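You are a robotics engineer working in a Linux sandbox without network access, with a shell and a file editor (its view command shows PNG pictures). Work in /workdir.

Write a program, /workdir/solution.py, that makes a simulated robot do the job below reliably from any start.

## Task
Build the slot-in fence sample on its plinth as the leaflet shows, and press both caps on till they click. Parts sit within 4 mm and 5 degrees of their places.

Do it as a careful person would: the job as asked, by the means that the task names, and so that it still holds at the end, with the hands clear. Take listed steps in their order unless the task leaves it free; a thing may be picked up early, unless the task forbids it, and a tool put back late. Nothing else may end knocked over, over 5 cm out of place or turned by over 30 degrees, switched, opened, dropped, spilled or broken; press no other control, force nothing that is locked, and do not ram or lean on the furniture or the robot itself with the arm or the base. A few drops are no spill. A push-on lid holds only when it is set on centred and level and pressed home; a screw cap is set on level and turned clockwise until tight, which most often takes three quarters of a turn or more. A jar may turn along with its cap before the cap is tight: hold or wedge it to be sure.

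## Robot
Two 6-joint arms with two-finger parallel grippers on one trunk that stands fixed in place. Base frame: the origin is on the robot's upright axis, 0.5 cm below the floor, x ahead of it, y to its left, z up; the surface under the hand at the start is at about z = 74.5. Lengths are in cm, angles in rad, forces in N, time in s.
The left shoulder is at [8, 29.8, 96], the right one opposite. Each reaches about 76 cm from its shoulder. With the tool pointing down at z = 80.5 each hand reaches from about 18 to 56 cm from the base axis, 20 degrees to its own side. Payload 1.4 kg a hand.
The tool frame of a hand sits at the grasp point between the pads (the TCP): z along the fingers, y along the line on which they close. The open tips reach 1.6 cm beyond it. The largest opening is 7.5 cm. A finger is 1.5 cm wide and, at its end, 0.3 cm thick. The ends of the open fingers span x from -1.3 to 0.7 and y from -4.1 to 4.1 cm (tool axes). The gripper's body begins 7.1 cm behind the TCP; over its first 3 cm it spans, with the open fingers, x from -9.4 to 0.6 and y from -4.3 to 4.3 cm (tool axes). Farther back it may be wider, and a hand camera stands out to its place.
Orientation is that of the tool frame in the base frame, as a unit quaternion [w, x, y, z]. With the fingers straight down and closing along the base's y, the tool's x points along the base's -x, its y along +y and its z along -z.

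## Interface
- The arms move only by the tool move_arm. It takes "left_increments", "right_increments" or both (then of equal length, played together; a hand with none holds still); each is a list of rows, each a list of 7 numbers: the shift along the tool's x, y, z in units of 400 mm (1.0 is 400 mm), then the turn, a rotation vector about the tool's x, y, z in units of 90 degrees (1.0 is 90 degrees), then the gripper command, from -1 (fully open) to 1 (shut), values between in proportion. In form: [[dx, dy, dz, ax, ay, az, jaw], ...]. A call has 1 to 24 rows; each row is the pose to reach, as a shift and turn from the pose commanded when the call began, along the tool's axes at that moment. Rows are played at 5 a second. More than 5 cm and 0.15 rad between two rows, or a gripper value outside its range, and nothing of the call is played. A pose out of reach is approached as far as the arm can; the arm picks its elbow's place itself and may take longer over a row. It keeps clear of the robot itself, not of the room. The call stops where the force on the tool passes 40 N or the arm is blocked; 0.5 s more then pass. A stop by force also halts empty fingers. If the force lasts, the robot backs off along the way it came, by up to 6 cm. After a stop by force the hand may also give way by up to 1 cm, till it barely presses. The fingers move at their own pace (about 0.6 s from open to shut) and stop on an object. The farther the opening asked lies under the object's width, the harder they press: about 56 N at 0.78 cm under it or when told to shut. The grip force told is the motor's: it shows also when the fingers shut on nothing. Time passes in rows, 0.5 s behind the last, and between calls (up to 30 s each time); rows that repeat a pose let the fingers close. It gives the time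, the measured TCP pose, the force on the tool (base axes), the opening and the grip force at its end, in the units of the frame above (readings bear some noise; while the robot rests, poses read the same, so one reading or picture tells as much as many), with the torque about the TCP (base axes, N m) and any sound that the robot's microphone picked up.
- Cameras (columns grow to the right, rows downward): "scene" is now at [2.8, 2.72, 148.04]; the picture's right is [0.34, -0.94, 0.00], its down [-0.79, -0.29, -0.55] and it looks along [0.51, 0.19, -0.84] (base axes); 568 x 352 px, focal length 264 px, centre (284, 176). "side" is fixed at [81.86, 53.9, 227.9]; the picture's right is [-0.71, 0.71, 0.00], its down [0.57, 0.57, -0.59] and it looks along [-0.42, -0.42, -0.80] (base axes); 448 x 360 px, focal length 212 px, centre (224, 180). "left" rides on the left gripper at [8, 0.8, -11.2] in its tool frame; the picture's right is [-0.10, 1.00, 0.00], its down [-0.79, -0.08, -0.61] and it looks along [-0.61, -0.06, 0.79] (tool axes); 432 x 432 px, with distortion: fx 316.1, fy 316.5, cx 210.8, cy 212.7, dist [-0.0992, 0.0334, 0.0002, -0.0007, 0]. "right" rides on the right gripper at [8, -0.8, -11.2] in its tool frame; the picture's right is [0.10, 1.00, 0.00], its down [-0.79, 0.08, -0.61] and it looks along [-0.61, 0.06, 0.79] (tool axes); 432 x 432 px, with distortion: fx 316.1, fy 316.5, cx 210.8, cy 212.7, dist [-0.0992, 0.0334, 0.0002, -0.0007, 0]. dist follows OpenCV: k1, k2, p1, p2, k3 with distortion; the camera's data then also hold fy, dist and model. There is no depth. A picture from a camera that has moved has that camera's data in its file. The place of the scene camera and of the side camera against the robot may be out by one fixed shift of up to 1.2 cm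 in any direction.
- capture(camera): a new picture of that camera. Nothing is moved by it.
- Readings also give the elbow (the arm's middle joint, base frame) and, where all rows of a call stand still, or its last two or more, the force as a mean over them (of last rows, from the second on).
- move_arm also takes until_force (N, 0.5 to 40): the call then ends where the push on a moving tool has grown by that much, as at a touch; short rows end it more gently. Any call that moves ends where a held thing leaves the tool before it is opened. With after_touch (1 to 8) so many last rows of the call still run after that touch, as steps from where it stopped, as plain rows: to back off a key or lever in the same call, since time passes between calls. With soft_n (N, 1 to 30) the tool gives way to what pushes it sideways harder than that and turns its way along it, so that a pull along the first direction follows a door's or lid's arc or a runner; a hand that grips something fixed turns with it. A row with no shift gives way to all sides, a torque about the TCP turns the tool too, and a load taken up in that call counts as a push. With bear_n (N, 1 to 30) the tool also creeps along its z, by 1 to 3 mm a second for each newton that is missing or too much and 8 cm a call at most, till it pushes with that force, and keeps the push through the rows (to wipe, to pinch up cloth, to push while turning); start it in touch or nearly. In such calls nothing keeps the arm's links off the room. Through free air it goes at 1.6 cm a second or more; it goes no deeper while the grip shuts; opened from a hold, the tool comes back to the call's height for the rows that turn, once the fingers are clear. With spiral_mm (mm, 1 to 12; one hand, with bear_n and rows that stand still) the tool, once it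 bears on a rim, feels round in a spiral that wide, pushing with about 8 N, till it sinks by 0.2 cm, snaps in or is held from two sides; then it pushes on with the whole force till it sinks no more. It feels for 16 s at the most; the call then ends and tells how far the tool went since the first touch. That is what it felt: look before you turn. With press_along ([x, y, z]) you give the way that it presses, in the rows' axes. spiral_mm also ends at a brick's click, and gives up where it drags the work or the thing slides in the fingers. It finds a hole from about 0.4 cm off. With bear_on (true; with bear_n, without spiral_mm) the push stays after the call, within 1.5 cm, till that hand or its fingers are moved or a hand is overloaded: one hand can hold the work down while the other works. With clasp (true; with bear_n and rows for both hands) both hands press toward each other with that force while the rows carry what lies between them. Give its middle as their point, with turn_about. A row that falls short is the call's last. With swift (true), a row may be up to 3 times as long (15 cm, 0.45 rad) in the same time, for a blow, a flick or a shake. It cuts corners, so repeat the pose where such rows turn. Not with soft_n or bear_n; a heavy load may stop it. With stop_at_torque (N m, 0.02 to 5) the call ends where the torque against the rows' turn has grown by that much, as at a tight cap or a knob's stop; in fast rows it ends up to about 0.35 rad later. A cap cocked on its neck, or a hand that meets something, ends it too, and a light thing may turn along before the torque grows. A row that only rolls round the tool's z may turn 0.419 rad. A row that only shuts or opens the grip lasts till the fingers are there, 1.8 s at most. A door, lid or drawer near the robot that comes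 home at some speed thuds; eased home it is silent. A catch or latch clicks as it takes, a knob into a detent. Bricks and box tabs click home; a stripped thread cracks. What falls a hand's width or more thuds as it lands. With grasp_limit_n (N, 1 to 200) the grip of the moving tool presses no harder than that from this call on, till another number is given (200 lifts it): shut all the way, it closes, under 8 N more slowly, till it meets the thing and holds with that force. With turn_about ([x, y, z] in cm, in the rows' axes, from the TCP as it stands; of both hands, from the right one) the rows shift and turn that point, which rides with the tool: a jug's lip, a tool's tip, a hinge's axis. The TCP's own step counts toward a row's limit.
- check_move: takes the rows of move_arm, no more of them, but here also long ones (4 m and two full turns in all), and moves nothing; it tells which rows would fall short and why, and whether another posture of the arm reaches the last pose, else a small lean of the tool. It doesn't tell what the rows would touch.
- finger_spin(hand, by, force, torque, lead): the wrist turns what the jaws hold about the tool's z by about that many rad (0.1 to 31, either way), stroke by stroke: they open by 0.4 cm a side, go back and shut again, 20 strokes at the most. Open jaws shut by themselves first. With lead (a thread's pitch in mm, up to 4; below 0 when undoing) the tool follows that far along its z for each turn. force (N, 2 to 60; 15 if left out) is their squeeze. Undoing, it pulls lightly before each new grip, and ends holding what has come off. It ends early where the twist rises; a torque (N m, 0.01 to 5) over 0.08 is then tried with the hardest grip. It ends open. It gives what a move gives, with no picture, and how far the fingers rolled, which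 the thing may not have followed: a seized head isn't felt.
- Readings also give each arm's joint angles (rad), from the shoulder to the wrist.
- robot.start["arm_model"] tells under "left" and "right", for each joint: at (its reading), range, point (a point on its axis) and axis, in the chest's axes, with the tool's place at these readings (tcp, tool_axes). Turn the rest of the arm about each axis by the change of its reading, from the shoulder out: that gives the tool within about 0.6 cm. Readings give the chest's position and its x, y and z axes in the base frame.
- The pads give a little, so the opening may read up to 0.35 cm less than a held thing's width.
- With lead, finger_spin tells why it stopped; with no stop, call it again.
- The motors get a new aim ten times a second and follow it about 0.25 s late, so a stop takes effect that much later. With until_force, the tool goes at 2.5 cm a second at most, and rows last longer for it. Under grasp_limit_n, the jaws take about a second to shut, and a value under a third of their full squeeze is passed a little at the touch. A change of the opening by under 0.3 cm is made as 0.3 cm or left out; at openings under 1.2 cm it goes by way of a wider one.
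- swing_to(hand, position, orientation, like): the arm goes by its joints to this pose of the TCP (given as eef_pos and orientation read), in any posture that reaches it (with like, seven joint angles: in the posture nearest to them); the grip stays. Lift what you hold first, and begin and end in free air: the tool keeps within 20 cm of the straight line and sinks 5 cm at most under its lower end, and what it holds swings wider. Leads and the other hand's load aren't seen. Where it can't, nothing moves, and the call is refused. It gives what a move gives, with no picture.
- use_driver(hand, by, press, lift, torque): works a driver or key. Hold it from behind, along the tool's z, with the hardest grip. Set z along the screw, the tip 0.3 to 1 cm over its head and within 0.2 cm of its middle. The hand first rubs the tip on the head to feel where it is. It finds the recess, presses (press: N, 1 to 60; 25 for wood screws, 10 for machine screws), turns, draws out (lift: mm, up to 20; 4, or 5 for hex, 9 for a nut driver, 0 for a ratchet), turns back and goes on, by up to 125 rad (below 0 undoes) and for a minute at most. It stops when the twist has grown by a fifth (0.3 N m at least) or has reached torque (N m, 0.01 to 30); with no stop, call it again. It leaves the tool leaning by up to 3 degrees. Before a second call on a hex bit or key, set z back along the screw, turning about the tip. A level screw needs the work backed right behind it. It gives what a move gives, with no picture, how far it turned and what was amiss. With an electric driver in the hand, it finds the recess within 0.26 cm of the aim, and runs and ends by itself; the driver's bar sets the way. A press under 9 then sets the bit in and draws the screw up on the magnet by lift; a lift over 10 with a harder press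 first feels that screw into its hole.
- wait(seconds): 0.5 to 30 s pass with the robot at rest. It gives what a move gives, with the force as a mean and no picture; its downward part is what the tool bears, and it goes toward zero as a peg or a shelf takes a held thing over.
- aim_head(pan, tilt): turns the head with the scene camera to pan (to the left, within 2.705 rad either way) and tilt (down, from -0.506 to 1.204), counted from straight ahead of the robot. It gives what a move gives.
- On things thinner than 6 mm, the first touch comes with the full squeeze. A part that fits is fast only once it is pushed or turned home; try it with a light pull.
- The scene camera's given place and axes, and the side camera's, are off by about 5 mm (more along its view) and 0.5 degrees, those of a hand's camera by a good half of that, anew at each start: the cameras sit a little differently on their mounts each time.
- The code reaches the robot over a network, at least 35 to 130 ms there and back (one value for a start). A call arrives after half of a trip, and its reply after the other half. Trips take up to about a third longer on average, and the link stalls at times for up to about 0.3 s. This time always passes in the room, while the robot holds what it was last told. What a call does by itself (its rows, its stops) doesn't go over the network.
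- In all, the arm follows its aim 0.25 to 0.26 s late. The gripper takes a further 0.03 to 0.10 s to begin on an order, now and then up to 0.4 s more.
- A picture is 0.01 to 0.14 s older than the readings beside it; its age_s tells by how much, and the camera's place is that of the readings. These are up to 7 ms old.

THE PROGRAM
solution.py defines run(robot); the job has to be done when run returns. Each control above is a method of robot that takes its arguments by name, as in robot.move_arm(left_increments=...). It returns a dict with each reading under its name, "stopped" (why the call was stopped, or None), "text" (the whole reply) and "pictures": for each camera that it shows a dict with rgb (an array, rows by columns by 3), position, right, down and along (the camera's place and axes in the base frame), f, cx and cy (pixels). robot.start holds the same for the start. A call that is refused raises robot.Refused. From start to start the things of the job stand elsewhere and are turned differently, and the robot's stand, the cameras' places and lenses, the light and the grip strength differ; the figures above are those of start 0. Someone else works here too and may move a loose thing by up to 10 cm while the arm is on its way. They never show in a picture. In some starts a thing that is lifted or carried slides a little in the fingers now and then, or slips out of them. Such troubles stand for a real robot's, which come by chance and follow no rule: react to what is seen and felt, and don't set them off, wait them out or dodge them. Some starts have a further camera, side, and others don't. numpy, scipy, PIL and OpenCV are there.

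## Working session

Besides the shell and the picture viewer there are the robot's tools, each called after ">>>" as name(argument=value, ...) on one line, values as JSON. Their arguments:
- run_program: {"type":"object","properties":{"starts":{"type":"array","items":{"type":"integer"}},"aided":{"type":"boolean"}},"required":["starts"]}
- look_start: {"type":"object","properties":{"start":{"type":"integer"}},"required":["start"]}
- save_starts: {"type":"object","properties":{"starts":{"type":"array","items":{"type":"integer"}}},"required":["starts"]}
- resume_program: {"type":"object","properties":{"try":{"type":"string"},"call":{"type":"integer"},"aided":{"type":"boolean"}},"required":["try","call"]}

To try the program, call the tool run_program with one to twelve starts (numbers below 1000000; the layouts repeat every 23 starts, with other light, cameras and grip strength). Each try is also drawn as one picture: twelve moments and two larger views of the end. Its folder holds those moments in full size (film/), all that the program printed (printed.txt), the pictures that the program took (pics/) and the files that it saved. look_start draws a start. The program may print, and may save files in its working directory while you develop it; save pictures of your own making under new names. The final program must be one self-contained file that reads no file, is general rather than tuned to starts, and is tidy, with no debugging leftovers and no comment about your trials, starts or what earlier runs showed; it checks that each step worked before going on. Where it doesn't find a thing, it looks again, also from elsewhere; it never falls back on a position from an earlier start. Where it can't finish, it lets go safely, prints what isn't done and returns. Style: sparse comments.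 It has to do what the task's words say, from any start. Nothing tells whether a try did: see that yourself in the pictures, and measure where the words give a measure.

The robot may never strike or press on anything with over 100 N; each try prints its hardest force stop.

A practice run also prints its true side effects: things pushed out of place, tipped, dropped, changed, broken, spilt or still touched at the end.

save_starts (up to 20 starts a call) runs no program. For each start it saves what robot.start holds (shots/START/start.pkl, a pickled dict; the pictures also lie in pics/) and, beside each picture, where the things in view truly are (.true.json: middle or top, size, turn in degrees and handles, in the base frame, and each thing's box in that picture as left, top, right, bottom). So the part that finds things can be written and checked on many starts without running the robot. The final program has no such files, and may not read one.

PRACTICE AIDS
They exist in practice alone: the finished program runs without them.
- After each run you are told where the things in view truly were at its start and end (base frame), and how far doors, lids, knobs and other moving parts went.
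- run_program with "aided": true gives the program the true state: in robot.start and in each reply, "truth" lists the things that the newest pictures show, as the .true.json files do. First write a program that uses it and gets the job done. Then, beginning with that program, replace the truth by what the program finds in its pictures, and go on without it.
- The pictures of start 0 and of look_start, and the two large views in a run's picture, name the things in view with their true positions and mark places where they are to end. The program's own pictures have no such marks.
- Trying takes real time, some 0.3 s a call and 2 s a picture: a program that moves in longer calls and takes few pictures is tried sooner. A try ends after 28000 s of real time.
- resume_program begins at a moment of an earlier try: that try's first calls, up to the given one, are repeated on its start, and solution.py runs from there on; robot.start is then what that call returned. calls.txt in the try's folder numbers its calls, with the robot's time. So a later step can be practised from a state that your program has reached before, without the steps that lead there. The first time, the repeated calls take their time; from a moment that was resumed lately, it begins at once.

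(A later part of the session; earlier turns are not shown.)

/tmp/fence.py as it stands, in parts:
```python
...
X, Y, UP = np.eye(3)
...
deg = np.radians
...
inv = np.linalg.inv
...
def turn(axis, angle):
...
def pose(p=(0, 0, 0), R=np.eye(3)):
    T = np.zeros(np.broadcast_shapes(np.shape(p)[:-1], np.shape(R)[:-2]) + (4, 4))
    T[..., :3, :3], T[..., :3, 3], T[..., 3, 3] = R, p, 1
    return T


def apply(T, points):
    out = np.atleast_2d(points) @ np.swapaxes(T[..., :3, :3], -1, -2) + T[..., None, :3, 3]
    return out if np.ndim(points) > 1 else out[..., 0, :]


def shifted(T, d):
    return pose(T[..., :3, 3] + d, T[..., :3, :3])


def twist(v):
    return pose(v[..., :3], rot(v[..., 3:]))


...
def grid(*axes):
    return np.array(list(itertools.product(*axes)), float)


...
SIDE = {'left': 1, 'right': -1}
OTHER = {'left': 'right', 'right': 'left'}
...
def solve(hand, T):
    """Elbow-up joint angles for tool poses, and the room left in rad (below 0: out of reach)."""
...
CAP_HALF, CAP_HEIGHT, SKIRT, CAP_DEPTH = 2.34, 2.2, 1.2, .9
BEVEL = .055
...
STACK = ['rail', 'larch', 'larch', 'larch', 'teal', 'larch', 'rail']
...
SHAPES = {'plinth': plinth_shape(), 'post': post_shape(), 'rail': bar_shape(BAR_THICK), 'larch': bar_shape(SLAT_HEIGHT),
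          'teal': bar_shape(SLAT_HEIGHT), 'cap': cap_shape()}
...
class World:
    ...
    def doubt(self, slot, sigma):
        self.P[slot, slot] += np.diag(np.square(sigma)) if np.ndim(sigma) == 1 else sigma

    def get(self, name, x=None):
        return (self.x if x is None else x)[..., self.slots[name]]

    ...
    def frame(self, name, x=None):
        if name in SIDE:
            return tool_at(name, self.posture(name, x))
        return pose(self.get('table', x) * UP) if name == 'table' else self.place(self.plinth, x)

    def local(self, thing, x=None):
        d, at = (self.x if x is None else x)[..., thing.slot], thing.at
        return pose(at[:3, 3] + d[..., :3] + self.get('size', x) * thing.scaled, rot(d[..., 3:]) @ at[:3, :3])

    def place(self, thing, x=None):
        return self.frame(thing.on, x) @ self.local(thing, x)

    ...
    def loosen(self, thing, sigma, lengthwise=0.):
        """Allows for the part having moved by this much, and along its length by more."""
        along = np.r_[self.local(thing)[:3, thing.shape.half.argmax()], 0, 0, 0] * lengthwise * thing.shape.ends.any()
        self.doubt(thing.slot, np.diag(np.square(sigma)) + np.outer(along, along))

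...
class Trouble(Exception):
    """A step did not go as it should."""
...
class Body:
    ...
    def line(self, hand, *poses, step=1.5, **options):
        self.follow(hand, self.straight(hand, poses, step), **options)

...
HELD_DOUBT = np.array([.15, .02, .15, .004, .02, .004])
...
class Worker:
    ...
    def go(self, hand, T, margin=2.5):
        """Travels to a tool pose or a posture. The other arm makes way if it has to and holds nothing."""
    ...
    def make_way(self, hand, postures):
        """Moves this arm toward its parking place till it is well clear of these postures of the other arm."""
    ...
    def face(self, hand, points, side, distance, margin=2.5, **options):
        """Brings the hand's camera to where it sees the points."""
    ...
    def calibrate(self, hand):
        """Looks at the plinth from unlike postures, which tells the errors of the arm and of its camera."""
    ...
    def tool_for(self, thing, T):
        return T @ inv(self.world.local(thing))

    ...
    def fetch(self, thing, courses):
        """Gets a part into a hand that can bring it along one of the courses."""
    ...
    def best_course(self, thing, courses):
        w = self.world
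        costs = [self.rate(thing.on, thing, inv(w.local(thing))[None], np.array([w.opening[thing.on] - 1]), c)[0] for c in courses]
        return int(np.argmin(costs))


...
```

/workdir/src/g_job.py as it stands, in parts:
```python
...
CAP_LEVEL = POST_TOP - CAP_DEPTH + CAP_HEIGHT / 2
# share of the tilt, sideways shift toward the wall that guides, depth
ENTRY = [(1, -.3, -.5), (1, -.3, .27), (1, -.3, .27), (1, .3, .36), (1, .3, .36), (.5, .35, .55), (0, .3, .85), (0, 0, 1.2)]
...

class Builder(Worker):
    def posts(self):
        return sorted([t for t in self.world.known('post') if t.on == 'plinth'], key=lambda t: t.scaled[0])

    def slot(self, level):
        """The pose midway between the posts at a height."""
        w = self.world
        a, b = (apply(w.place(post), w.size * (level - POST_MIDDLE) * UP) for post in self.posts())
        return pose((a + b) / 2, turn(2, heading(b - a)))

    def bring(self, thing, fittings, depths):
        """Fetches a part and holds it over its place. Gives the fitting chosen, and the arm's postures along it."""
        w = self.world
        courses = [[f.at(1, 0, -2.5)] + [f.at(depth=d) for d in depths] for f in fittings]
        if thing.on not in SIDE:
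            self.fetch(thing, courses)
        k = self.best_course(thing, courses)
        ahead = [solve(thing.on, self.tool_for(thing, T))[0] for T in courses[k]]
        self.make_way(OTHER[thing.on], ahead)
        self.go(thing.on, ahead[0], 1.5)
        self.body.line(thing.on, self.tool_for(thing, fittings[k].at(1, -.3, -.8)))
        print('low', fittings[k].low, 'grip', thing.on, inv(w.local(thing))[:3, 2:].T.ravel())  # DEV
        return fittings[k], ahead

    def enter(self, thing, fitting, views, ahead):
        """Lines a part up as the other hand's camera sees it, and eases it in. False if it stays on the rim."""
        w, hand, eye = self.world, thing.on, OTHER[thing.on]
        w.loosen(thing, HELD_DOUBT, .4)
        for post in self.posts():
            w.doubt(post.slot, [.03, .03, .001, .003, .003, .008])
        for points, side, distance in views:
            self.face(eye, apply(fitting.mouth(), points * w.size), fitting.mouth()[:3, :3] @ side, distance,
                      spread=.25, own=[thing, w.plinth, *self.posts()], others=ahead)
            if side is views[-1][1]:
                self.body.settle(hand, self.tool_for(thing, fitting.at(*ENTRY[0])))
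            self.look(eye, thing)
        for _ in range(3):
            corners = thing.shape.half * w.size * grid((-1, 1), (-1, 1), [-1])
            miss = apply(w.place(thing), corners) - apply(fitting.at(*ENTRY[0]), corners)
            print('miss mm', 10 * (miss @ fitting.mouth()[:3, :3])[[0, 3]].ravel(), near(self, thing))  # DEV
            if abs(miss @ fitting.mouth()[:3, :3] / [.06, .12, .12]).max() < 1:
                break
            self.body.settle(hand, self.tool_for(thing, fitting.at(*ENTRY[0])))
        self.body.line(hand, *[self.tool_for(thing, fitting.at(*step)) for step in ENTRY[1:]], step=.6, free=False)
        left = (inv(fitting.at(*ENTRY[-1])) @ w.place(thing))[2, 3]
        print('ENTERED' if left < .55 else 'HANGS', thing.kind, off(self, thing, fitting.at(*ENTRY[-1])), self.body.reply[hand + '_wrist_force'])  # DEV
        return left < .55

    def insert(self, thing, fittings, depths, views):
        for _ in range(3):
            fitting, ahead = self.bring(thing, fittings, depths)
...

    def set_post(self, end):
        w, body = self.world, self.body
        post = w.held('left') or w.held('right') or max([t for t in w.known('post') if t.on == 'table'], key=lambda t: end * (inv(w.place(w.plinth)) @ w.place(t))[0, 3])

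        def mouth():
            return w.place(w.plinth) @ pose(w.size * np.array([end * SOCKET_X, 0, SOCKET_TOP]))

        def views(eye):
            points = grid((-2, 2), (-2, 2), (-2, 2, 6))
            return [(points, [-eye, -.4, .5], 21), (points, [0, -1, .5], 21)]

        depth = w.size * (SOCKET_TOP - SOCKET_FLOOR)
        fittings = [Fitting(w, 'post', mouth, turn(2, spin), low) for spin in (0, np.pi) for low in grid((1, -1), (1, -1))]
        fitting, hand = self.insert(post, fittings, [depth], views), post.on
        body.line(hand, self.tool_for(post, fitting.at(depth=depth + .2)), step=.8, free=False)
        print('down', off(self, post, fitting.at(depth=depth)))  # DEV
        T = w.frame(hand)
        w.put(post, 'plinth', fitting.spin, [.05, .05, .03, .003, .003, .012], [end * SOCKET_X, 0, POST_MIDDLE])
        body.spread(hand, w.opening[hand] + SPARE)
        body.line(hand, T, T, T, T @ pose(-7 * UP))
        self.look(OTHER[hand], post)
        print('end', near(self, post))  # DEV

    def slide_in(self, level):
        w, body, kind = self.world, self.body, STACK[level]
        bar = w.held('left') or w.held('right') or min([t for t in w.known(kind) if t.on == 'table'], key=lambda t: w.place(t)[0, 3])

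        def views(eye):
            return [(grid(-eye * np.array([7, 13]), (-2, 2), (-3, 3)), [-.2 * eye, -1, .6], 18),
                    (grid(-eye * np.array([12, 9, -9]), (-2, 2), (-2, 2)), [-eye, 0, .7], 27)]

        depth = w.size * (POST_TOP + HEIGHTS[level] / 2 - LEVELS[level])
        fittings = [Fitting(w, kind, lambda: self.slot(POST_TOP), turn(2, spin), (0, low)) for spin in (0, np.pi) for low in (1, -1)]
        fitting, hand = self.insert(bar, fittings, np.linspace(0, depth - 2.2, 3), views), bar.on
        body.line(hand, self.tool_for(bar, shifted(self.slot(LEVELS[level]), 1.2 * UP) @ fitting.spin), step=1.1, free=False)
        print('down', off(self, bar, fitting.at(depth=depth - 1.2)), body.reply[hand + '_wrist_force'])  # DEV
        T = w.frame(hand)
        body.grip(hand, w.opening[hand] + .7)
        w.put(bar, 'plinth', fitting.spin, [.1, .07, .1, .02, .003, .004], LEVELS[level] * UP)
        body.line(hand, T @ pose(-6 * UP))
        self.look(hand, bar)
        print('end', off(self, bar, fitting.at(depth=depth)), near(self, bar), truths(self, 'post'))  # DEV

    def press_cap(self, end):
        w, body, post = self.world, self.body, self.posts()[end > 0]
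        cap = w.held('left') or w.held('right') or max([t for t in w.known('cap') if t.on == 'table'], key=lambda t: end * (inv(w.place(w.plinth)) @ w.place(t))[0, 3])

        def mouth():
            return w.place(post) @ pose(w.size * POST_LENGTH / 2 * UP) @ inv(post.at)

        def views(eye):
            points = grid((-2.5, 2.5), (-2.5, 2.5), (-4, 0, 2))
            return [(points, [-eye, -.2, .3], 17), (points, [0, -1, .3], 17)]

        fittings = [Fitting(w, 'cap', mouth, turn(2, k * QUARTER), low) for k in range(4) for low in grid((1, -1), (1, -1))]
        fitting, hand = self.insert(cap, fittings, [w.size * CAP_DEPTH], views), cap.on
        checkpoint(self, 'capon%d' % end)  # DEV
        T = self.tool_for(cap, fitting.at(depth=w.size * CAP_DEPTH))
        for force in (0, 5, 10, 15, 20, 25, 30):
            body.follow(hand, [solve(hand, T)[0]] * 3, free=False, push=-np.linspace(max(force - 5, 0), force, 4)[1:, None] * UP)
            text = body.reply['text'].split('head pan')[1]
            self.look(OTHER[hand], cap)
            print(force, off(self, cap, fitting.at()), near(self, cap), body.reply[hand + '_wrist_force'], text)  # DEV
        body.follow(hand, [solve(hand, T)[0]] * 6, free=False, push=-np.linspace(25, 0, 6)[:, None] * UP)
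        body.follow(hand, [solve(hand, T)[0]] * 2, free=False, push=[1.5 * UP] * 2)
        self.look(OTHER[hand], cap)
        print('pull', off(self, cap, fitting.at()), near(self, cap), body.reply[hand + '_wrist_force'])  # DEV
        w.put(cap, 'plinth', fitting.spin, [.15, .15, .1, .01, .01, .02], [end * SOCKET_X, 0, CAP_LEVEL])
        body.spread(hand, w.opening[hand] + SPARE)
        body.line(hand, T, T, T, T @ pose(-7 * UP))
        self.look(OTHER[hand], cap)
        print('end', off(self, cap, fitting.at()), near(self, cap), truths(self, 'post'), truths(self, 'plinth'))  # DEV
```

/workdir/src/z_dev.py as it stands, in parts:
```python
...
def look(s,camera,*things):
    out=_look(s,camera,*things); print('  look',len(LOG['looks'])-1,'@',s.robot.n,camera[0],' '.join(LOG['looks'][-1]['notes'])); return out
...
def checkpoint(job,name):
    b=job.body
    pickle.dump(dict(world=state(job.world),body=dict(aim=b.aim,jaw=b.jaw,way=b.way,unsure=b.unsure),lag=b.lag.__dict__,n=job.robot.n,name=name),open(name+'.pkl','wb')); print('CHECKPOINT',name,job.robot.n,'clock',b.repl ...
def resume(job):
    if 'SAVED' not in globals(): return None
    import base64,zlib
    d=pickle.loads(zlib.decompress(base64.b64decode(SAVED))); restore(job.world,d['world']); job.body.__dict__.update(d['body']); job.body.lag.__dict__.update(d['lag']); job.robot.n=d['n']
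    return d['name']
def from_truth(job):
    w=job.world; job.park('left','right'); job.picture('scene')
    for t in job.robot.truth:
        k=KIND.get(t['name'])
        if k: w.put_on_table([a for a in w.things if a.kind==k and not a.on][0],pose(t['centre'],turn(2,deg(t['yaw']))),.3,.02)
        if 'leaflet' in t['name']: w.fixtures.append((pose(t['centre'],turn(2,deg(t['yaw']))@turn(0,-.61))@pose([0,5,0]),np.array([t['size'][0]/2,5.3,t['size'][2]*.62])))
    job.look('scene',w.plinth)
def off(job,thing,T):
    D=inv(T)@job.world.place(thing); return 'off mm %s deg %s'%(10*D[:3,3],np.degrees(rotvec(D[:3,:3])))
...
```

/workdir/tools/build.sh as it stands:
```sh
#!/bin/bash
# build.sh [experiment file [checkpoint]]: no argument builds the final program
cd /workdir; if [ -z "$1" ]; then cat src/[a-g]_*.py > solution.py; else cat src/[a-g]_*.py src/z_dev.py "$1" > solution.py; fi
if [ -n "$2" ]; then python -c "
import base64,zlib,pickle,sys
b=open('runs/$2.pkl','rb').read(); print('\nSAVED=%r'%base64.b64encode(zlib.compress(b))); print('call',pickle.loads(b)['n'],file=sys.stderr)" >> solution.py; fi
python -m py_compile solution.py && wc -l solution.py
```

>>> resume_program(try="014_start0", call=185, aided=true)

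```text
start 0: the program ran to its end; ended at 774 s after 159 calls; force stops 0; side effects: slot larch1 is still touched; picture: runs/015_start0/film.png
truly, at the start (base frame, cm): fence plinth middle [53.3, 24.2, 77.2], turned -76.0 degrees; grooved post middle [53.1, 55.9, 85.7], turned -74.0 degrees; grooved post middle [61.6, -1.1, 85.7], turned -93.0 degrees; fence rail middle [35.7, 51.8, 75.4], turned -75.0 degrees; larch slat middle [38.4, -7.5, 76.0], turned -94.0 degrees; larch slat middle [21.1, 42.3, 76.0], turned -49.0 degrees; larch slat middle [57.0, -5.5, 76.0], turned -76.0 degrees; teal slat middle [41.3, 51.5, 76.0], turned -85.0 degrees; larch slat middle [45.7, 58.6, 76.0], turned -79.0 degrees; fence rail middle [51.9, -10.5, 75.4], turned -83.0 degrees; pyramid cap middle [36.6, 24.5, 75.6], turned -101.0 degrees; pyramid cap middle [41.7, 14.3, 75.6], turned -83.0 degrees; fence sample leaflet middle [70.4, 33.5, 86.8], turned -73.0 degrees
truly, at the end (base frame, cm): fence plinth middle [53.3, 24.2, 77.2], turned -76.0 degrees; grooved post middle [50.7, 34.7, 88.4], turned -76.0 degrees; grooved post middle [55.9, 13.6, 88.4], turned -76.0 degrees; fence rail middle [53.4, 24.1, 81.0], turned 104.0 degrees; larch slat middle [53.4, 24.3, 101.7], turned -76.0 degrees; larch slat middle [53.3, 24.2, 83.4], turned -76.0 degrees; larch slat middle [57.0, -5.5, 76.0], turned -76.0 degrees; teal slat middle [41.3, 51.5, 76.0], turned -85.0 degrees; larch slat middle [45.7, 58.6, 76.0], turned -79.0 degrees; fence rail middle [51.9, -10.5, 75.4], turned -83.0 degrees; pyramid cap middle [36.6, 24.5, 75.6], turned -101.0 degrees; pyramid cap middle [41.7, 14.3, 75.6], turned -83.0 degrees; fence sample leaflet middle [70.4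, 33.5, 86.8], turned -73.0 degrees
4  1.1] seat [-2.7  0.7  7.6] end [-1.6  0.7 -7.6] IN [-0.01 -0.68 -0.12]
23 17 1 err [ 2.8 -0.6 -1.2  0.8 -0.6  0.3] start [ 2.3 -1.3 -5.5] seat [-0.5 -2.6  2.8] end [ 1.7 -1.6  1. ] IN [ 0.88 -0.93  0.27]
  look 11 @ 294 l | plinth n81 s0.1 1.00 z0 | post n68 s0.1 0.95 z0 + n68 s0.2 0.96 z0 | post n54 s0.1 0.96 z0 + n11 s0.2 0.50 z0 | larch n43 s3.1 0.56 z0 + n49 s2.4 0.93 z1
24 22 -1 err [-0.6 -1.6  2.  -0.3  0.8  0.2] start [ 0.8 -1.9  0.6] seat [-1.4 -2.1  4.3] end [-0.5 -1.2  4.1] IN [-0.47  0.7  -0.02]
25 22 1 err [ 1.2  0.1 -1.1 -0.2  0.8 -0.4] start [ 0.4 -0.3  0.2] seat [-2.1 -1.5  8.4] end [ 0.4 -0.5 -8. ] IN [-0.75  0.09 -0.07]
26 17 1 err [ 1.5 -0.8  0.8 -0.3 -0.2  0. ] start [ 1.6 -0.3 -0.7] seat [-1.3 -2.8  2.8] end [ 1.1 -0.9 -0.4] IN [-0.59 -0.77  0.17]
  look 12 @ 307 l | plinth n81 s0.1 1.00 z0 | post n68 s0.1 0.98 z0 + n68 s0.1 0.96 z0 | post n57 s0.1 0.77 z0 +! n13 s0.2 0.25 z0 | larch n43 s3.0 0.59 z0 + n52 s2.4 0.93 z1
27 22 -1 err [-2.9 -0.   2.8 -0.5  0.4 -0.1] start [-2.3 -0.3  5.3] seat [-3.2 -0.4  5.5] end [-2.4 -0.4  0.6] IN [-0.7   0.2  -0.15]
28 22 -1 err [ 2.4 -2.9 -1.2  1.1 -0.4  0.5] start [ 0.5 -3.2 -1.4] seat [-0.  -3.2  6.9] end [ 3.5 -2.  -8.5] IN [ 0.32 -1.21  0.43]
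29 17 1 err [ 0.6  1.8  0.8 -0.3  0.4 -0.6] start [-0.2  2.5  1.6] seat [-2.3 -0.2  4.6] end [1.3 2.4 0.3] IN [-0.55  0.19 -0.61]
  look 13 @ 320 l | plinth n81 s0.1 1.00 z0 | post n68 s0.1 0.98 z0 + n68 s0.1 0.96 z0 | post n58 s0.1 0.81 z0 + n12 s0.2 0.57 z0 | larch n28 s2.7 0.59 z1 + n57 s2.3 1.00 z2
30 22 1 err [-0.8 -0.1 -2.2 -0.6  0.1 -0.2] start [-3.7  1.5 -1.4] seat [-2.   0.3  5. ] end [-1.  -0.7 -3.7] IN [-0.91 -0.08 -0.21]
31 22 1 err [ 1.7  0.6  2.2  0.5  0.2 -0.3] start [0.3 0.6 4.8] seat [-0.2 -0.3  9.1] end [ 0.4  0.1 -4.3] IN [-0.15 -0.7   0.2 ]
32 17 1 err [-1.5 -2.5  2.8  0.1  0.5  0. ] start [-2.8 -2.5  6. ] seat [-1.9 -4.2  4.1] end [-0.8 -1.8  2.6] IN [-0.38  0.33 -0.08]
  look 14 @ 333 l | plinth n81 s0.1 1.00 z0 | post n68 s0.1 0.98 z0 + n68 s0.1 0.96 z0 | post n51 s0.1 0.72 z0 +! n10 s0.1 0.40 z0 | larch n46 s3.0 0.62 z0 + n50 s2.4 0.89 z1
33 22 -1 err [ 0.7 -2.8 -1.9  0.4  0.1 -0.5] start [ 1.7 -1.7 -4.5] seat [-0.2 -2.8  5.2] end [ 1.1 -1.7 -0.6] IN [ 0.31 -0.16 -0.42]
34 22 1 err [-2.1  0.1 -2.1  0.5 -0.4 -0.5] start [-3.4 -0.4 -0.2] seat [-6.6 -1.3  8. ] end [-2.7 -0.3 -7.5] IN [ 0.06 -0.96 -0.24]
35 17 -1 err [-2.7 -2.  -1.8  0.1 -0.1  0.6] start [-2.5 -1.1 -1.8] seat [-2.9 -1.   3.1] end [-1.4 -1.3 -2.5] IN [-0.23 -0.3   0.38]
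```

```bash
cd /workdir && grep -v look runs/015_start0/printed.txt | head -26 | cut -c1-200
```

```text
0 22 1 err [ 2.7 -2.1  2.7 -0.4 -0.1  0.4] start [ 0.9 -0.7 -4.4] seat [-0.8 -4.4  6.5] end [ 4.1 -1.9 20.8] HANG [1.7  1.01 0.41]
pic 1
1 22 -1 err [-0.5  0.3 -2.8  0.6  0.1 -0.2] start [-3.   0.1  2.5] seat [-3.4 -0.2  6.2] end [-1.   0.7 -6.6] IN [ 0.26 -0.46 -0.37]
2 17 1 err [-1.2 -0.3 -2.2 -0.2 -0.5 -0.3] start [-2.7 -1.1  0.7] seat [-4.3 -1.   3.7] end [-0.5  1.3  4.1] IN [ 0.21 -0.24 -0.6 ]
3 22 -1 err [ 1.5 -1.3 -0.1  1.1  0.8  0.3] start [ 1.3 -2.2  5.3] seat [-2.7 -3.6  4.6] end [ 1.1 -0.9 18. ] HANG [2.86 2.55 0.47]
pic 3
4 22 1 err [-1.3 -2.   2.8  0.  -0.7  0.2] start [-1.9 -1.4  7.7] seat [-5.3 -4.4  6.6] end [-1.9 -1.4 -1.7] IN [-0.34 -1.12  0.19]
5 17 -1 err [ 1.7  0.7  2.5 -1.   0.  -0.1] start [0.  0.3 6.8] seat [-2.  -1.8  8.4] end [ 0.5  0.1 12.5] HANG [-0.11  0.56  0.12]
pic 4
6 22 1 err [ 0.8  2.1  0.6 -0.5  0.6  0. ] start [2.2 1.3 2.7] seat [-0.7  1.   4.5] end [-1.1  0.4 -3.2] IN [-1.   -0.07  0.5 ]
7 22 1 err [ 0.1  1.5 -2.1  0.7  0.3  0.4] start [-0.3  1.4 -0.7] seat [-3.   0.2  6.6] end [-2.4  0.5 -9.5] IN [-0.09 -0.49  0.8 ]
8 17 -1 err [ 1.8 -1.9 -2.5  0.8  0.6  0.5] start [-0.1 -2.6 -1.4] seat [-1.7 -3.1  6.3] end [ 0.4 -2.7 -0.7] IN [0.78 0.37 1.03]
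9 22 1 err [-0.2 -1.4 -3.   0.3  0.4  0.5] start [-0.8 -1.3 -1.8] seat [-4.8 -3.   7.2] end [-1.3 -2.2  0.8] IN [0.55 0.46 1.03]
10 22 -1 err [-1.7  0.8  1.8  1.1 -0.6 -0. ] start [-4.2 -0.4 -0.4] seat [-7.  -2.7 11.5] end [-5.  -0.5 10.3] IN [2.11 0.5  0.79]
11 17 1 err [ 2.4 -0.5  0.5 -1.1  0.3  0.6] start [ 1.4 -0.1 -0.7] seat [-1.2 -1.9  6.5] end [ 0.7 -1.7  2.4] IN [-0.93  0.24  1.08]
12 22 -1 err [ 2.3  1.  -1.5  0.6 -0.5  0.5] start [ 2.3  2.5 -2. ] seat [-1.  -0.2  5.9] end [ 1.7 -0.2 -5.1] IN [-0.   -1.1   0.74]
13 22 -1 err [-2.6  2.  -2.  -0.3 -0.3  0.3] start [-3.8  1.3 -1. ] seat [-4.9  2.2  8.1] end [-1.6  2.6 -7.8] IN [-0.81 -0.79  0.25]
14 17 -1 err [-0.6 -3.  -1.4 -0.2 -0.7  0.2] start [-1.8 -2.   0.3] seat [-1.6 -3.3  4.6] end [ 0.4 -2.2 -1.6] IN [-0.23 -0.95  0.03]
15 22 1 err [-0.7  1.4  0.9 -0.2  0.6  0.2] start [-2.4  2.6  4.6] seat [-3.3  0.2  5. ] end [-2.2  0.6 -1.3] IN [-0.58  0.39  0.33]
16 22 1 err [-0.9  0.3 -1.8  1.1 -0.4 -0.3] start [-2.2 -0.3  0.5] seat [-2.8  0.2  7.9] end [-0.9  1.3 -3.9] IN [ 0.83 -0.92 -0.24]
17 17 -1 err [-2.6 -1.5  1.6  0.5 -0.6 -0.2] start [-2.8 -0.5  2.8] seat [-3.1 -1.9  5.2] end [-1.5 -1.6  2.5] IN [ 0.28 -0.88 -0.17]
18 22 1 err [ 1.  -0.3  0.5  0.8  0.4 -0.2] start [-0.2 -0.5  1.7] seat [-1.7 -2.5  5.7] end [-0.2 -0.4  4.1] IN [ 0.89  0.24 -0.02]
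19 22 1 err [-0.3 -0.8 -2.3 -0.7 -0.4 -0.3] start [-1.5  0.  -1.3] seat [-3.6 -1.5  8.5] end [ 0.2 -1.  -8.1] IN [-1.3  -1.09 -0.01]
20 17 -1 err [0.5 2.8 1.6 0.7 0.4 0.1] start [0.6 3.2 2.9] seat [-1.7  0.7  2.9] end [-0.9  1.8 -1.8] IN [ 0.23 -0.06  0.5 ]
21 22 1 err [ 2.5  1.1  0.  -1.  -0.  -0.4] start [1.6 0.4 2. ] seat [-0.9 -0.7  3.9] end [ 1.  -0.3 -1.1] IN [-1.05 -0.48  0.05]
22 22 1 err [ 0.   1.7 -1.2  0.6  0.  -0.5] start [-0.8  1.4  1.1] seat [-2.7  0.7  7.6] end [-1.6  0.7 -7.6] IN [-0.01 -0.68 -0.12]
```

```bash
cd /workdir && cp src/g_job.py old/g_job_13.py && python - <<'EOF'
s=open('src/g_job.py').read()
a=s.index("# share of the tilt"); b=s.index("class Builder")
s=s[:a]+'''# Ways in. Each row: tilt along and across the plinth (degrees), the low corner's shift toward its two walls, its depth.
POST_ENTRY = [(9, 9, -.5, -.5, -.8), (9, 9, -.5, -.5, 1.1), (9, 9, .7, .7, 1.2), (4, 4, .7, .7, 1.5), (0, 0, .6, .6, 1.9),
              (0, 0, 0, 0, 3.1)]
BAR_ENTRY = [(5, 22, -.35, -.7, -.8), (5, 22, -.35, -.7, 1.6), (5, 22, .35, -.7, 1.6), (0, 22, .35, -.7, 1.6),
             (0, 22, 0, .5, 1.6), (0, 14, 0, .6, 1.6), (0, 2, 0, .6, 1.8), (0, 0, 0, 0, 2.)]
CAP_ENTRY = [(9, 9, -.5, -.5, -.7), (9, 9, -.5, -.5, 1.2), (9, 9, .6, .6, 1.2), (4, 4, .6, .6, 1.3), (0, 0, .6, .6, 1.4),
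             (0, 0, 0, 0, 1.5)]


class Fitting:
    """A way into a close fit: tilted, so that one corner dips in first, leans on its walls and guides the rest."""

    def __init__(self, world, kind, mouth, spin, low):
        self.world, self.kind, self.mouth, self.spin, self.low = world, kind, mouth, pose(R=spin), np.array([*low, 0.])
        self.entry = {'post': POST_ENTRY, 'cap': CAP_ENTRY}.get(kind, BAR_ENTRY)

    def at(self, pitch=0., roll=0., along=0., across=0., depth=0.):
        half = (SHAPES[self.kind].half + BEVEL * (self.kind != 'cap')) * self.world.size
        corner, shift = self.low * half, self.low * [along, across, 0] * (-1 if self.kind == 'cap' else 1)
        lean = turn(1, deg(pitch) * self.low[0]) @ turn(0, -deg(roll) * self.low[1])
        return self.mouth() @ pose(corner + shift - depth * UP, lean) @ pose(half * UP - corner) @ self.spin

    def above(self, height=0.):
        return shifted(self.at(*self.entry[0]), height * UP)


'''+s[b:]
a=s.index("    def bring"); b=s.index("    def set_post")
s=s[:a]+'''    def bring(self, thing, fittings, depths):
        """Fetches a part and holds it over its place. Gives the fitting chosen, and the arm's postures along it."""
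        w = self.world
        courses = [[f.above(1.7), f.at(*f.entry[1])] + [f.at(depth=d) for d in depths] for f in fittings]
        if thing.on not in SIDE:
            self.fetch(thing, courses)
        k = self.best_course(thing, courses)
        ahead = [solve(thing.on, self.tool_for(thing, T))[0] for T in courses[k]]
        self.make_way(OTHER[thing.on], ahead)
        self.go(thing.on, ahead[0], 1.5)
        self.body.line(thing.on, self.tool_for(thing, fittings[k].above(.5)))
        print('low', fittings[k].low, 'grip', thing.on, inv(w.local(thing))[:3, 2:].T.ravel())  # DEV
        return fittings[k], ahead

    def watch(self, thing, fitting, views, ahead):
        """Has both hands' cameras tell where the part is over its place."""
        w, hand, eye = self.world, thing.on, OTHER[thing.on]
        w.loosen(thing, HELD_DOUBT, .4)
        for post in self.posts():
            w.doubt(post.slot, [.03, .03, .001, .003, .003, .008])
        before = inv(fitting.mouth()) @ w.place(thing)  # DEV
        self.look(hand, thing)
        print('  own', off(self, thing, fitting.mouth() @ before)); before = inv(fitting.mouth()) @ w.place(thing)  # DEV
        for points, side, distance in views:
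            self.face(eye, apply(fitting.mouth(), points * w.size), fitting.mouth()[:3, :3] @ side, distance,
                      spread=.25, own=[thing, w.plinth, *self.posts()], others=ahead)
            self.look(eye, thing)
            print('  obs', off(self, thing, fitting.mouth() @ before)); before = inv(fitting.mouth()) @ w.place(thing)  # DEV

    def enter(self, thing, fitting):
        """Eases a part in. Gives how deep it got."""
        w, hand = self.world, thing.on
        path = [self.tool_for(thing, fitting.at(*row)) for row in fitting.entry for _ in range(2)]
        self.body.line(hand, path[0], step=.6)
        self.body.line(hand, *path[2:], step=.6, free=False)
        return -(inv(fitting.at()) @ w.place(thing))[2, 3]

    def insert(self, thing, fittings, depths, views, need):
        for _ in range(3):
            fitting, ahead = self.bring(thing, fittings, depths)
            self.watch(thing, fitting, views(SIDE[OTHER[thing.on]]), ahead)
            practise(self, thing, fitting)  # DEV
            depth = self.enter(thing, fitting)
            print('DEPTH', depth, off(self, thing, fitting.at()))  # DEV
            if depth > need:
                return fitting
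            self.look(OTHER[thing.on], thing)  # DEV
            self.body.line(thing.on, shifted(self.world.frame(thing.on), 2.5 * UP))
        raise Trouble(f'the {thing.kind} does not go in')

'''+s[b:]
s=s.replace("self.insert(post, fittings, [depth], views)","self.insert(post, fittings, [depth], views, 2.)")
s=s.replace("        body.line(hand, self.tool_for(post, fitting.at(depth=depth + .2)), step=.8, free=False)\n","")
s=s.replace("turn(2, spin), (0, low)) for spin in (0, np.pi) for low in (1, -1)]","turn(2, spin), low) for spin in (0, np.pi) for low in grid((1, -1), (1, -1))]")
s=s.replace("np.linspace(0, depth - 2.2, 3), views)","np.linspace(0, depth - 2.2, 3), views, .7)").replace("[w.size * CAP_DEPTH], views)","[w.size * CAP_DEPTH], views, .2)")
open('src/g_job.py','w').write(s)
EOF
cat >> src/z_dev.py <<'EOF'
REPEAT={}
def practise(job,thing,f):
    w,body,hand=job.world,job.body,thing.on; mouth=f.mouth; n=REPEAT[thing.kind].pop(0) if REPEAT.get(thing.kind) else 0
    for k in range(n):
        err=job.rng.uniform(-1,1,6)*[.25,.25,.3,.015,.015,.015]; f.mouth=lambda:mouth()@twist(err)
        try: job.enter(thing,f)
        except Trouble as e: print(e)
        f.mouth=mouth
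        print(' try',k,'err',np.round(err*[10,10,10,57,57,57],1),off(job,thing,f.at()))
        if thing.kind=='cap' or (inv(f.at())@w.place(thing))[2,3]>-.7: w.loosen(thing,HELD_DOUBT/2,.1); job.look(OTHER[hand],thing); print('     seen',off(job,thing,f.at()))
        body.line(hand,job.tool_for(thing,f.at(depth=-1.5)),job.tool_for(thing,f.above(1.5)),job.tool_for(thing,f.above(.5)),step=1.,free=False)
        if k%3==2: before=w.place(thing); w.loosen(thing,HELD_DOUBT,.2); job.look(OTHER[hand],thing); print('     moved',off(job,thing,before))
EOF
cat > src/x3.py <<'EOF'
REPEAT={'post':[9,9],'rail':[9,6],'cap':[9,9]}
def experiment(job):
    w,body=job.world,job.body
    if not resume(job):
        from_truth(job)
        for h in SIDE: job.calibrate(h)
        print('size',w.size,'table',w.table); checkpoint(job,'cal')
    for sx in (-1,1)[len(job.posts()):]:
        job.set_post(sx); checkpoint(job,'post%d'%sx)
    for level in range(sum(t.on=='plinth' and t.kind in STACK for t in w.things),7):
        job.slide_in(level); checkpoint(job,'bar%d'%level)
    for sx in (-1,1):
        job.press_cap(sx); checkpoint(job,'cap%d'%sx)
    print('lag',body.lag.x[:48].reshape(8,6)*1000,body.lag.x[48:])
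EOF
tools/build.sh src/x3.py 010_start0/cal
```

```text
1348 solution.pycall 40
```

>>> resume_program(try="010_start0", call=40, aided=true)

```text
start 0: the program ran to its end; ended at 657 s after 249 calls; force stops 0; side effects: none; picture: runs/016_start0/film.png
truly, at the start (base frame, cm): fence plinth middle [53.3, 24.2, 77.2], turned -76.0 degrees; grooved post middle [53.1, 55.9, 85.7], turned -74.0 degrees; grooved post middle [61.6, -1.1, 85.7], turned -93.0 degrees; fence rail middle [35.7, 51.8, 75.4], turned -75.0 degrees; larch slat middle [38.4, -7.5, 76.0], turned -94.0 degrees; larch slat middle [21.1, 42.3, 76.0], turned -49.0 degrees; larch slat middle [57.0, -5.5, 76.0], turned -76.0 degrees; teal slat middle [41.3, 51.5, 76.0], turned -85.0 degrees; larch slat middle [45.7, 58.6, 76.0], turned -79.0 degrees; fence rail middle [51.9, -10.5, 75.4], turned -83.0 degrees; pyramid cap middle [36.6, 24.5, 75.6], turned -101.0 degrees; pyramid cap middle [41.7, 14.3, 75.6], turned -83.0 degrees; fence sample leaflet middle [70.4, 33.5, 86.8], turned -73.0 degrees
truly, at the end (base frame, cm): fence plinth middle [53.2, 24.1, 77.2], turned -76.0 degrees; grooved post middle [50.5, 34.7, 88.4], turned -76.0 degrees; grooved post middle [55.8, 13.6, 88.4], turned -76.0 degrees; fence rail middle [53.2, 24.3, 81.0], turned 104.0 degrees; larch slat middle [53.2, 24.0, 86.3], turned -76.0 degrees; larch slat middle [53.1, 24.1, 83.4], turned -76.0 degrees; larch slat middle [57.0, -5.5, 76.0], turned -76.0 degrees; teal slat middle [41.3, 51.5, 76.0], turned -85.0 degrees; larch slat middle [45.8, 58.6, 76.0], turned -80.0 degrees; fence rail middle [51.9, -10.5, 75.4], turned -83.0 degrees; pyramid cap middle [36.6, 24.5,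 75.6], turned -101.0 degrees; pyramid cap middle [41.7, 14.3, 75.6], turned -83.0 degrees; fence sample leaflet middle [70.4, 33.5, 86.8], turned -73.0 degrees
2.3 0.57 z2 | post n62 s0.8 0.85 z1 +! n45 s0.7 0.00 z0 | larch n45 s2.1 0.98 z0
end off mm [-0.06  0.38  0.22] deg [-0.22  0.05  0.24] true [53.2, 24.0, 86.3] y-76.0 t0 [([50.5, 34.7, 88.4], -76.0, 0, [77.2, 99.6]), ([55.8, 13.6, 88.4], -76.0, 0, [77.2, 99.6])]
CHECKPOINT bar2 281 clock 641.5 real 577
fetch larch [45.7  58.6  75.92] cost 2.00 left tip -0 [39.23  9.86 86.23]
  look 46 @ 284 l | larch n77 s8.6 1.00 z1 + n10 s4.8 0.80 z1
  look 47 @ 286 l | larch n117 s11.1 0.96 z0 + n29 s1.8 0.65 z1
  took larch left off [-0.08  0.09  0.08] opening 1.71 1.6630774496378904
   ! 289 stopped in row 4 (left hand): the held thing left the tool; the commanded pose is now the measured one {'stopped in row 4 (left hand)': 'the held thing left the tool; the commanded pose is now the measured one'}
Traceback (most recent call last):
  File "solution.py", line 1318, in run
    try: experiment(job)
         ~~~~~~~~~~^^^^^
  File "solution.py", line 1343, in experiment
    job.slide_in(level); checkpoint(job,'bar%d'%level)
    ~~~~~~~~~~~~^^^^^^^
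  File "solution.py", line 1205, in slide_in
    fitting, hand = self.insert(bar, fittings, np.linspace(0, depth - 2.2, 3), views, .7), bar.on
                    ~~~~~~~~~~~^^^^^^^^^^^^^^^^^^^^^^^^^^^^^^^^^^^^^^^^^^^^^^^^^^^^^^^^^^
  File "solution.py", line 1162, in insert
    fitting, ahead = self.bring(thing, fittings, depths)
                     ~~~~~~~~~~^^^^^^^^^^^^^^^^^^^^^^^^^
  File "solution.py", line 1128, in bring
    self.fetch(thing, courses)
    ~~~~~~~~~~^^^^^^^^^^^^^^^^
  File "solution.py", line 1071, in fetch
    self.pick(thing, *how)
    ~~~~~~~~~^^^^^^^^^^^^^
  File "solution.py", line 1035, in pick
    self.body.line(hand, shifted(w.frame(hand), 4 * UP))
    ~~~~~~~~~~~~~~^^^^^^^^^^^^^^^^^^^^^^^^^^^^^^^^^^^^^^
  File "solution.py", line 805, in line
    self.follow(hand, self.straight(hand, poses, step), **options)
    ~~~~~~~~~~~^^^^^^^^^^^^^^^^^^^^^^^^^^^^^^^^^^^^^^^^^^^^^^^^^^^
  File "solution.py", line 790, in follow
    self.play(hand, aims + aims[-1:], **options)
    ~~~~~~~~~^^^^^^^^^^^^^^^^^^^^^^^^^^^^^^^^^^^
  File "solution.py", line 1285, in play
    try: _play(s,hand,aims,**kw)
         ~~~~~^^^^^^^^^^^^^^^^^^
  File "solution.py", line 775, in play
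    raise Trouble(f'the {hand} arm was stopped: ' + (self.reply['stopped'] or 'out of reach'))
<run_path>.Trouble: the left arm was stopped: stopped in row 4 (left hand): the held thing left the tool; the commanded pose is now the measured one
```

```bash
cd /workdir && grep -v -e '  look' -e took runs/016_start0/printed.txt | cut -c1-170
```

```text
fetch post [53.1  55.9  85.82] cost 0.16 left tip -0 None
low [1. 1. 0.] grip left [ 0.    0.94 -0.34 -0.   -0.13  0.26]
  own off mm [ 0.17  0.29 -0.05] deg [-1.95  0.71 -0.01]
  obs off mm [ 0.39 -0.    0.01] deg [ 1.05 -0.17 -0.17]
  obs off mm [ 0.53 -0.22  0.41] deg [-0.02 -0.07 -0.2 ]
 try 0 err [-1.6  0.3 -0.  -0.2 -0.5 -0.6] off mm [ -2.04   3.65 -21.54] deg [ 1.58 -0.48 -0.19]
 try 1 err [ 2.5 -1.  -2.3  0.2 -0.1 -0.3] off mm [  0.47   3.36 -24.8 ] deg [2.08 0.52 0.37]
 try 2 err [ 1.7 -0.8 -1.8  0.6 -0.1  0.3] off mm [  0.26   3.24 -24.84] deg [2.3  0.3  0.56]
     moved off mm [-0.09 -0.63  0.86] deg [-0.48  0.03 -0.07]
 try 3 err [ 2.1 -1.1 -0.4 -0.6  0.8  0.3] off mm [  1.95   4.18 -23.9 ] deg [1.3  1.27 0.49]
 try 4 err [-2.3  2.4  1.2 -0.   0.2  0.5] off mm [ -1.06   6.45 -19.1 ] deg [2.15 0.33 0.64]
 try 5 err [ 1.7 -0.9 -0.6  0.3  0.1 -0.7] off mm [  0.22   2.8  -21.67] deg [ 2.28  0.63 -0.12]
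     moved off mm [0.07 0.18 0.02] deg [-0.75  0.2   0.03]
 try 6 err [ 0.2 -2.2  1.4  0.1  0.4 -0.8] off mm [ -0.71   0.55 -22.33] deg [ 1.73  0.71 -0.55]
 try 7 err [-1.8 -2.  -0.8  0.7 -0.8  0.4] off mm [ -3.21   1.13 -23.81] deg [ 2.26 -0.67  0.67]
 try 8 err [ 0.1 -0.5 -1.   0.1 -0.7 -0.2] off mm [ -2.28   3.24 -21.26] deg [ 2.08 -0.34  0.28]
     moved off mm [-0.36  0.21  0.43] deg [-0.04 -0.12  0.14]
DEPTH 2.2082751274665924 off mm [ -1.14   3.97 -22.08] deg [1.91 0.3  0.5 ]
down off mm [-1.14  3.97  5.47] deg [1.91 0.3  0.5 ]
end true [50.6, 34.6, 88.4] y-76.0 t0
CHECKPOINT post-1 90 clock 205.9 real 134
fetch post [61.6 -1.1 85.8] cost 0.04 left tip -0 None
low [1. 1. 0.] grip left [-0.    0.98 -0.18  0.   -0.04  0.18]
  own off mm [0.42 1.2  0.14] deg [ 0.45 -0.92  0.08]
  obs off mm [1.26 3.28 0.15] deg [-0.31  0.1  -0.66]
  obs off mm [-0.91  0.63 -0.53] deg [-0.02  0.09  0.2 ]
 try 0 err [-0.4 -1.1 -0.5  0.2  0.2 -0.1] off mm [  0.94   1.78 -23.34] deg [ 1.63 -0.34  0.18]
 try 1 err [ 2.3 -2.5 -1.1  0.2  0.7  0.5] off mm [  2.7    1.09 -23.25] deg [1.69 0.42 0.99]
 try 2 err [ 1.9 -2.3 -0.3 -0.2 -0.3  0.2] off mm [  3.8    0.25 -21.61] deg [ 1.47 -0.57  0.34]
     moved off mm [-1.53 -2.02  3.27] deg [-0.74  0.46  0.3 ]
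 try 3 err [ 1.2 -0.4  1.4  0.2 -0.5  0.8] off mm [  0.15   2.66 -21.3 ] deg [ 1.62 -0.65  1.09]
 try 4 err [ 1.6 -0.1  0.5  0.3  0.5  0.4] off mm [  1.83   3.56 -20.98] deg [1.91 0.04 0.83]
 try 5 err [ 0.9  0.1  0.9 -0.1  0.7 -0.3] off mm [  0.95   4.4  -19.01] deg [1.76 0.05 0.31]
     moved off mm [-0.34 -0.74 -0.29] deg [-0.94  0.58 -0.23]
 try 6 err [ 0.1  0.4 -1.5 -0.8 -0.6 -0.7] off mm [ -2.51   6.72 -18.42] deg [ 1.2  -2.21  0.52]
 try 7 err [-0.2  0.3  1.1 -0.5 -0.6 -0.1] off mm [ -0.95   4.97 -19.93] deg [ 1.17 -1.06  0.28]
 try 8 err [ 0.8  1.5  0.9 -0.7  0.8 -0.7] off mm [  1.31   6.46 -17.33] deg [ 1.37 -0.55  0.49]
     moved off mm [-0.36 -0.17 -5.73] deg [ 0.3   0.08 -0.11]
DEPTH 2.4633001901802203 off mm [ -1.16   2.58 -24.63] deg [ 1.25 -0.16  0.5 ]
down off mm [-1.16  2.58  3.02] deg [ 1.25 -0.16  0.5 ]
end true [55.8, 13.7, 88.4] y-76.0 t0
CHECKPOINT post1 140 clock 325.1 real 262
fetch rail [35.7  51.8  75.48] cost 1.67 left tip -0 [36.26 15.09 90.63]
low [-1.  1.  0.] grip right [ 0.17 -0.99 -0.   -2.29  1.04 -0.  ]
  own off mm [ 0.32 -0.55  1.64] deg [-0.16 -0.85 -2.25]
  obs off mm [ 6.28 -0.05 -3.03] deg [0.13 0.31 0.5 ]
  obs off mm [-0.08 -1.95 -0.21] deg [ 0.05 -0.01  1.37]
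 try 0 err [ 0.2  1.7  2.7  0.2 -0.6  0.6] off mm [-0.87 -4.07  0.03] deg [-2.32 -0.93  0.28]
     seen off mm [-1.44 -5.79  0.17] deg [-2.27 -0.88  0.23]
 try 1 err [ 1.4 -0.8  2.1  0.8  0.6  0. ] off mm [ -0.29   0.78 -10.54] deg [-1.3  -1.33  0.14]
 try 2 err [-0.7  0.6  1.7 -0.4  0.8 -0.1] off mm [  2.99   0.78 -12.97] deg [-0.29 -1.45  0.14]
     moved off mm [-5.15  2.03  0.47] deg [-0.03  0.17 -0.09]
 try 3 err [ 1.4  0.9  1.6  0.7 -0.1 -0.5] off mm [ -0.7   -0.71 -15.28] deg [-0.85 -0.24 -0.11]
 try 4 err [ 2.5 -2.3  2.5 -0.  -0.5  0. ] off mm [ -1.9    2.85 -11.57] deg [-0.5  -0.16 -0.05]
 try 5 err [-2.2 -1.2  0.7 -0.6  0.4 -0.2] off mm [  1.54   0.68 -14.89] deg [ 0.31 -0.89 -0.11]
     moved off mm [-2.86 -0.72  1.15] deg [-0.24  0.25 -0.41]
 try 6 err [-0.3  0.8 -0.5 -0.2  0.3 -0.4] off mm [  2.1   -0.93 -14.2 ] deg [-0.39 -1.02 -0.14]
 try 7 err [-1.4 -2.5 -1.6  0.7 -0.4 -0.8] off mm [  1.54   1.6  -15.64] deg [-1.1  -0.05 -0.92]
 try 8 err [ 0.2 -0.7 -0.4 -0.7 -0.4  0.7] off mm [ -0.67   0.   -15.43] deg [0.17 0.05 0.62]
     moved off mm [0.2  0.36 0.42] deg [-0.1   0.22  0.  ]
DEPTH 1.4872105109983238 off mm [  1.09   0.57 -14.87] deg [-0.29 -0.67  0.29]
down off mm [ 1.27  0.03 49.11] deg [-5.52 -6.58 -0.13] [-8.2, -9.6, 4.1]
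end off mm [-0.44 -0.48  0.4 ] deg [-0.06 -0.01  0.01] true [53.2, 24.2, 81.0] y104.0 t0 [([50.6, 34.6, 88.4], -76.0, 0, [77.2, 99.6]), ([55.8, 13.6, 88.4], -76.0, 0, [77
CHECKPOINT bar0 213 clock 500.1 real 440
fetch larch [21.1  42.3  75.96] cost 1.83 left tip -0 [29.57 29.08 87.8 ]
low [-1. -1.  0.] grip right [-0.17  0.99  0.   -1.6  -1.08 -0.  ]
  own off mm [-0.03  0.42  0.14] deg [-0.02  0.05  1.12]
  obs off mm [1.45 0.22 1.41] deg [ 0.53  0.37 -0.84]
  obs off mm [ 0.34  1.27 -1.  ] deg [-0.42  0.02  0.14]
DEPTH 1.9054371362495885 off mm [ -0.35  -0.13 -19.05] deg [0.27 0.02 0.13]
down off mm [-0.77 -0.04 11.67] deg [1.72 1.69 0.3 ] [-8.5, -10.4, 3.9]
end off mm [ 0.11  0.65 -0.41] deg [-0.13 -0.07  0.24] true [53.2, 24.2, 83.4] y-76.0 t0 [([50.6, 34.7, 88.4], -76.0, 0, [77.2, 99.6]), ([55.8, 13.6, 88.4], -76.0, 0, [77
CHECKPOINT bar1 246 clock 568.4 real 505
fetch larch [38.4  -7.5  75.94] cost 1.77 left tip -0 [45.52 -3.4  96.49]
low [-1.  1.  0.] grip right [-0.18  0.98  0.    4.26 -1.07  0.  ]
  own off mm [-0.21 -1.87  0.46] deg [0.02 0.2  0.25]
  obs off mm [ 0.81 -0.64 -0.06] deg [0.2  0.08 0.01]
  obs off mm [ 0.53  0.4  -0.25] deg [ 0.47  0.13 -1.  ]
DEPTH 1.6117572494682122 off mm [  0.18   0.92 -16.12] deg [0.27 0.56 0.02]
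down off mm [-0.92 -0.04  6.18] deg [ 0.83  0.91 -0.15] [-2.9, -3.6, 2.0]
end off mm [-0.06  0.38  0.22] deg [-0.22  0.05  0.24] true [53.2, 24.0, 86.3] y-76.0 t0 [([50.5, 34.7, 88.4], -76.0, 0, [77.2, 99.6]), ([55.8, 13.6, 88.4], -76.0, 0, [77
CHECKPOINT bar2 281 clock 641.5 real 577
fetch larch [45.7  58.6  75.92] cost 2.00 left tip -0 [39.23  9.86 86.23]
   ! 289 stopped in row 4 (left hand): the held thing left the tool; the commanded pose is now the measured one {'stopped in row 4 (left hand)': 'the held thing left the 
Traceback (most recent call last):
  File "solution.py", line 1318, in run
    try: experiment(job)
         ~~~~~~~~~~^^^^^
  File "solution.py", line 1343, in experiment
    job.slide_in(level); checkpoint(job,'bar%d'%level)
    ~~~~~~~~~~~~^^^^^^^
  File "solution.py", line 1205, in slide_in
    fitting, hand = self.insert(bar, fittings, np.linspace(0, depth - 2.2, 3), views, .7), bar.on
                    ~~~~~~~~~~~^^^^^^^^^^^^^^^^^^^^^^^^^^^^^^^^^^^^^^^^^^^^^^^^^^^^^^^^^^
  File "solution.py", line 1162, in insert
    fitting, ahead = self.bring(thing, fittings, depths)
                     ~~~~~~~~~~^^^^^^^^^^^^^^^^^^^^^^^^^
  File "solution.py", line 1128, in bring
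    self.fetch(thing, courses)
    ~~~~~~~~~~^^^^^^^^^^^^^^^^
  File "solution.py", line 1071, in fetch
    self.pick(thing, *how)
    ~~~~~~~~~^^^^^^^^^^^^^
  File "solution.py", line 1035, in pick
    self.body.line(hand, shifted(w.frame(hand), 4 * UP))
    ~~~~~~~~~~~~~~^^^^^^^^^^^^^^^^^^^^^^^^^^^^^^^^^^^^^^
  File "solution.py", line 805, in line
    self.follow(hand, self.straight(hand, poses, step), **options)
    ~~~~~~~~~~~^^^^^^^^^^^^^^^^^^^^^^^^^^^^^^^^^^^^^^^^^^^^^^^^^^^
  File "solution.py", line 790, in follow
    self.play(hand, aims + aims[-1:], **options)
    ~~~~~~~~~^^^^^^^^^^^^^^^^^^^^^^^^^^^^^^^^^^^
  File "solution.py", line 1285, in play
    try: _play(s,hand,aims,**kw)
         ~~~~~^^^^^^^^^^^^^^^^^^
  File "solution.py", line 775, in play
    raise Trouble(f'the {hand} arm was stopped: ' + (self.reply['stopped'] or 'out of reach'))
<run_path>.Trouble: the left arm was stopped: stopped in row 4 (left hand): the held thing left the tool; the commanded pose is now the measured one
```

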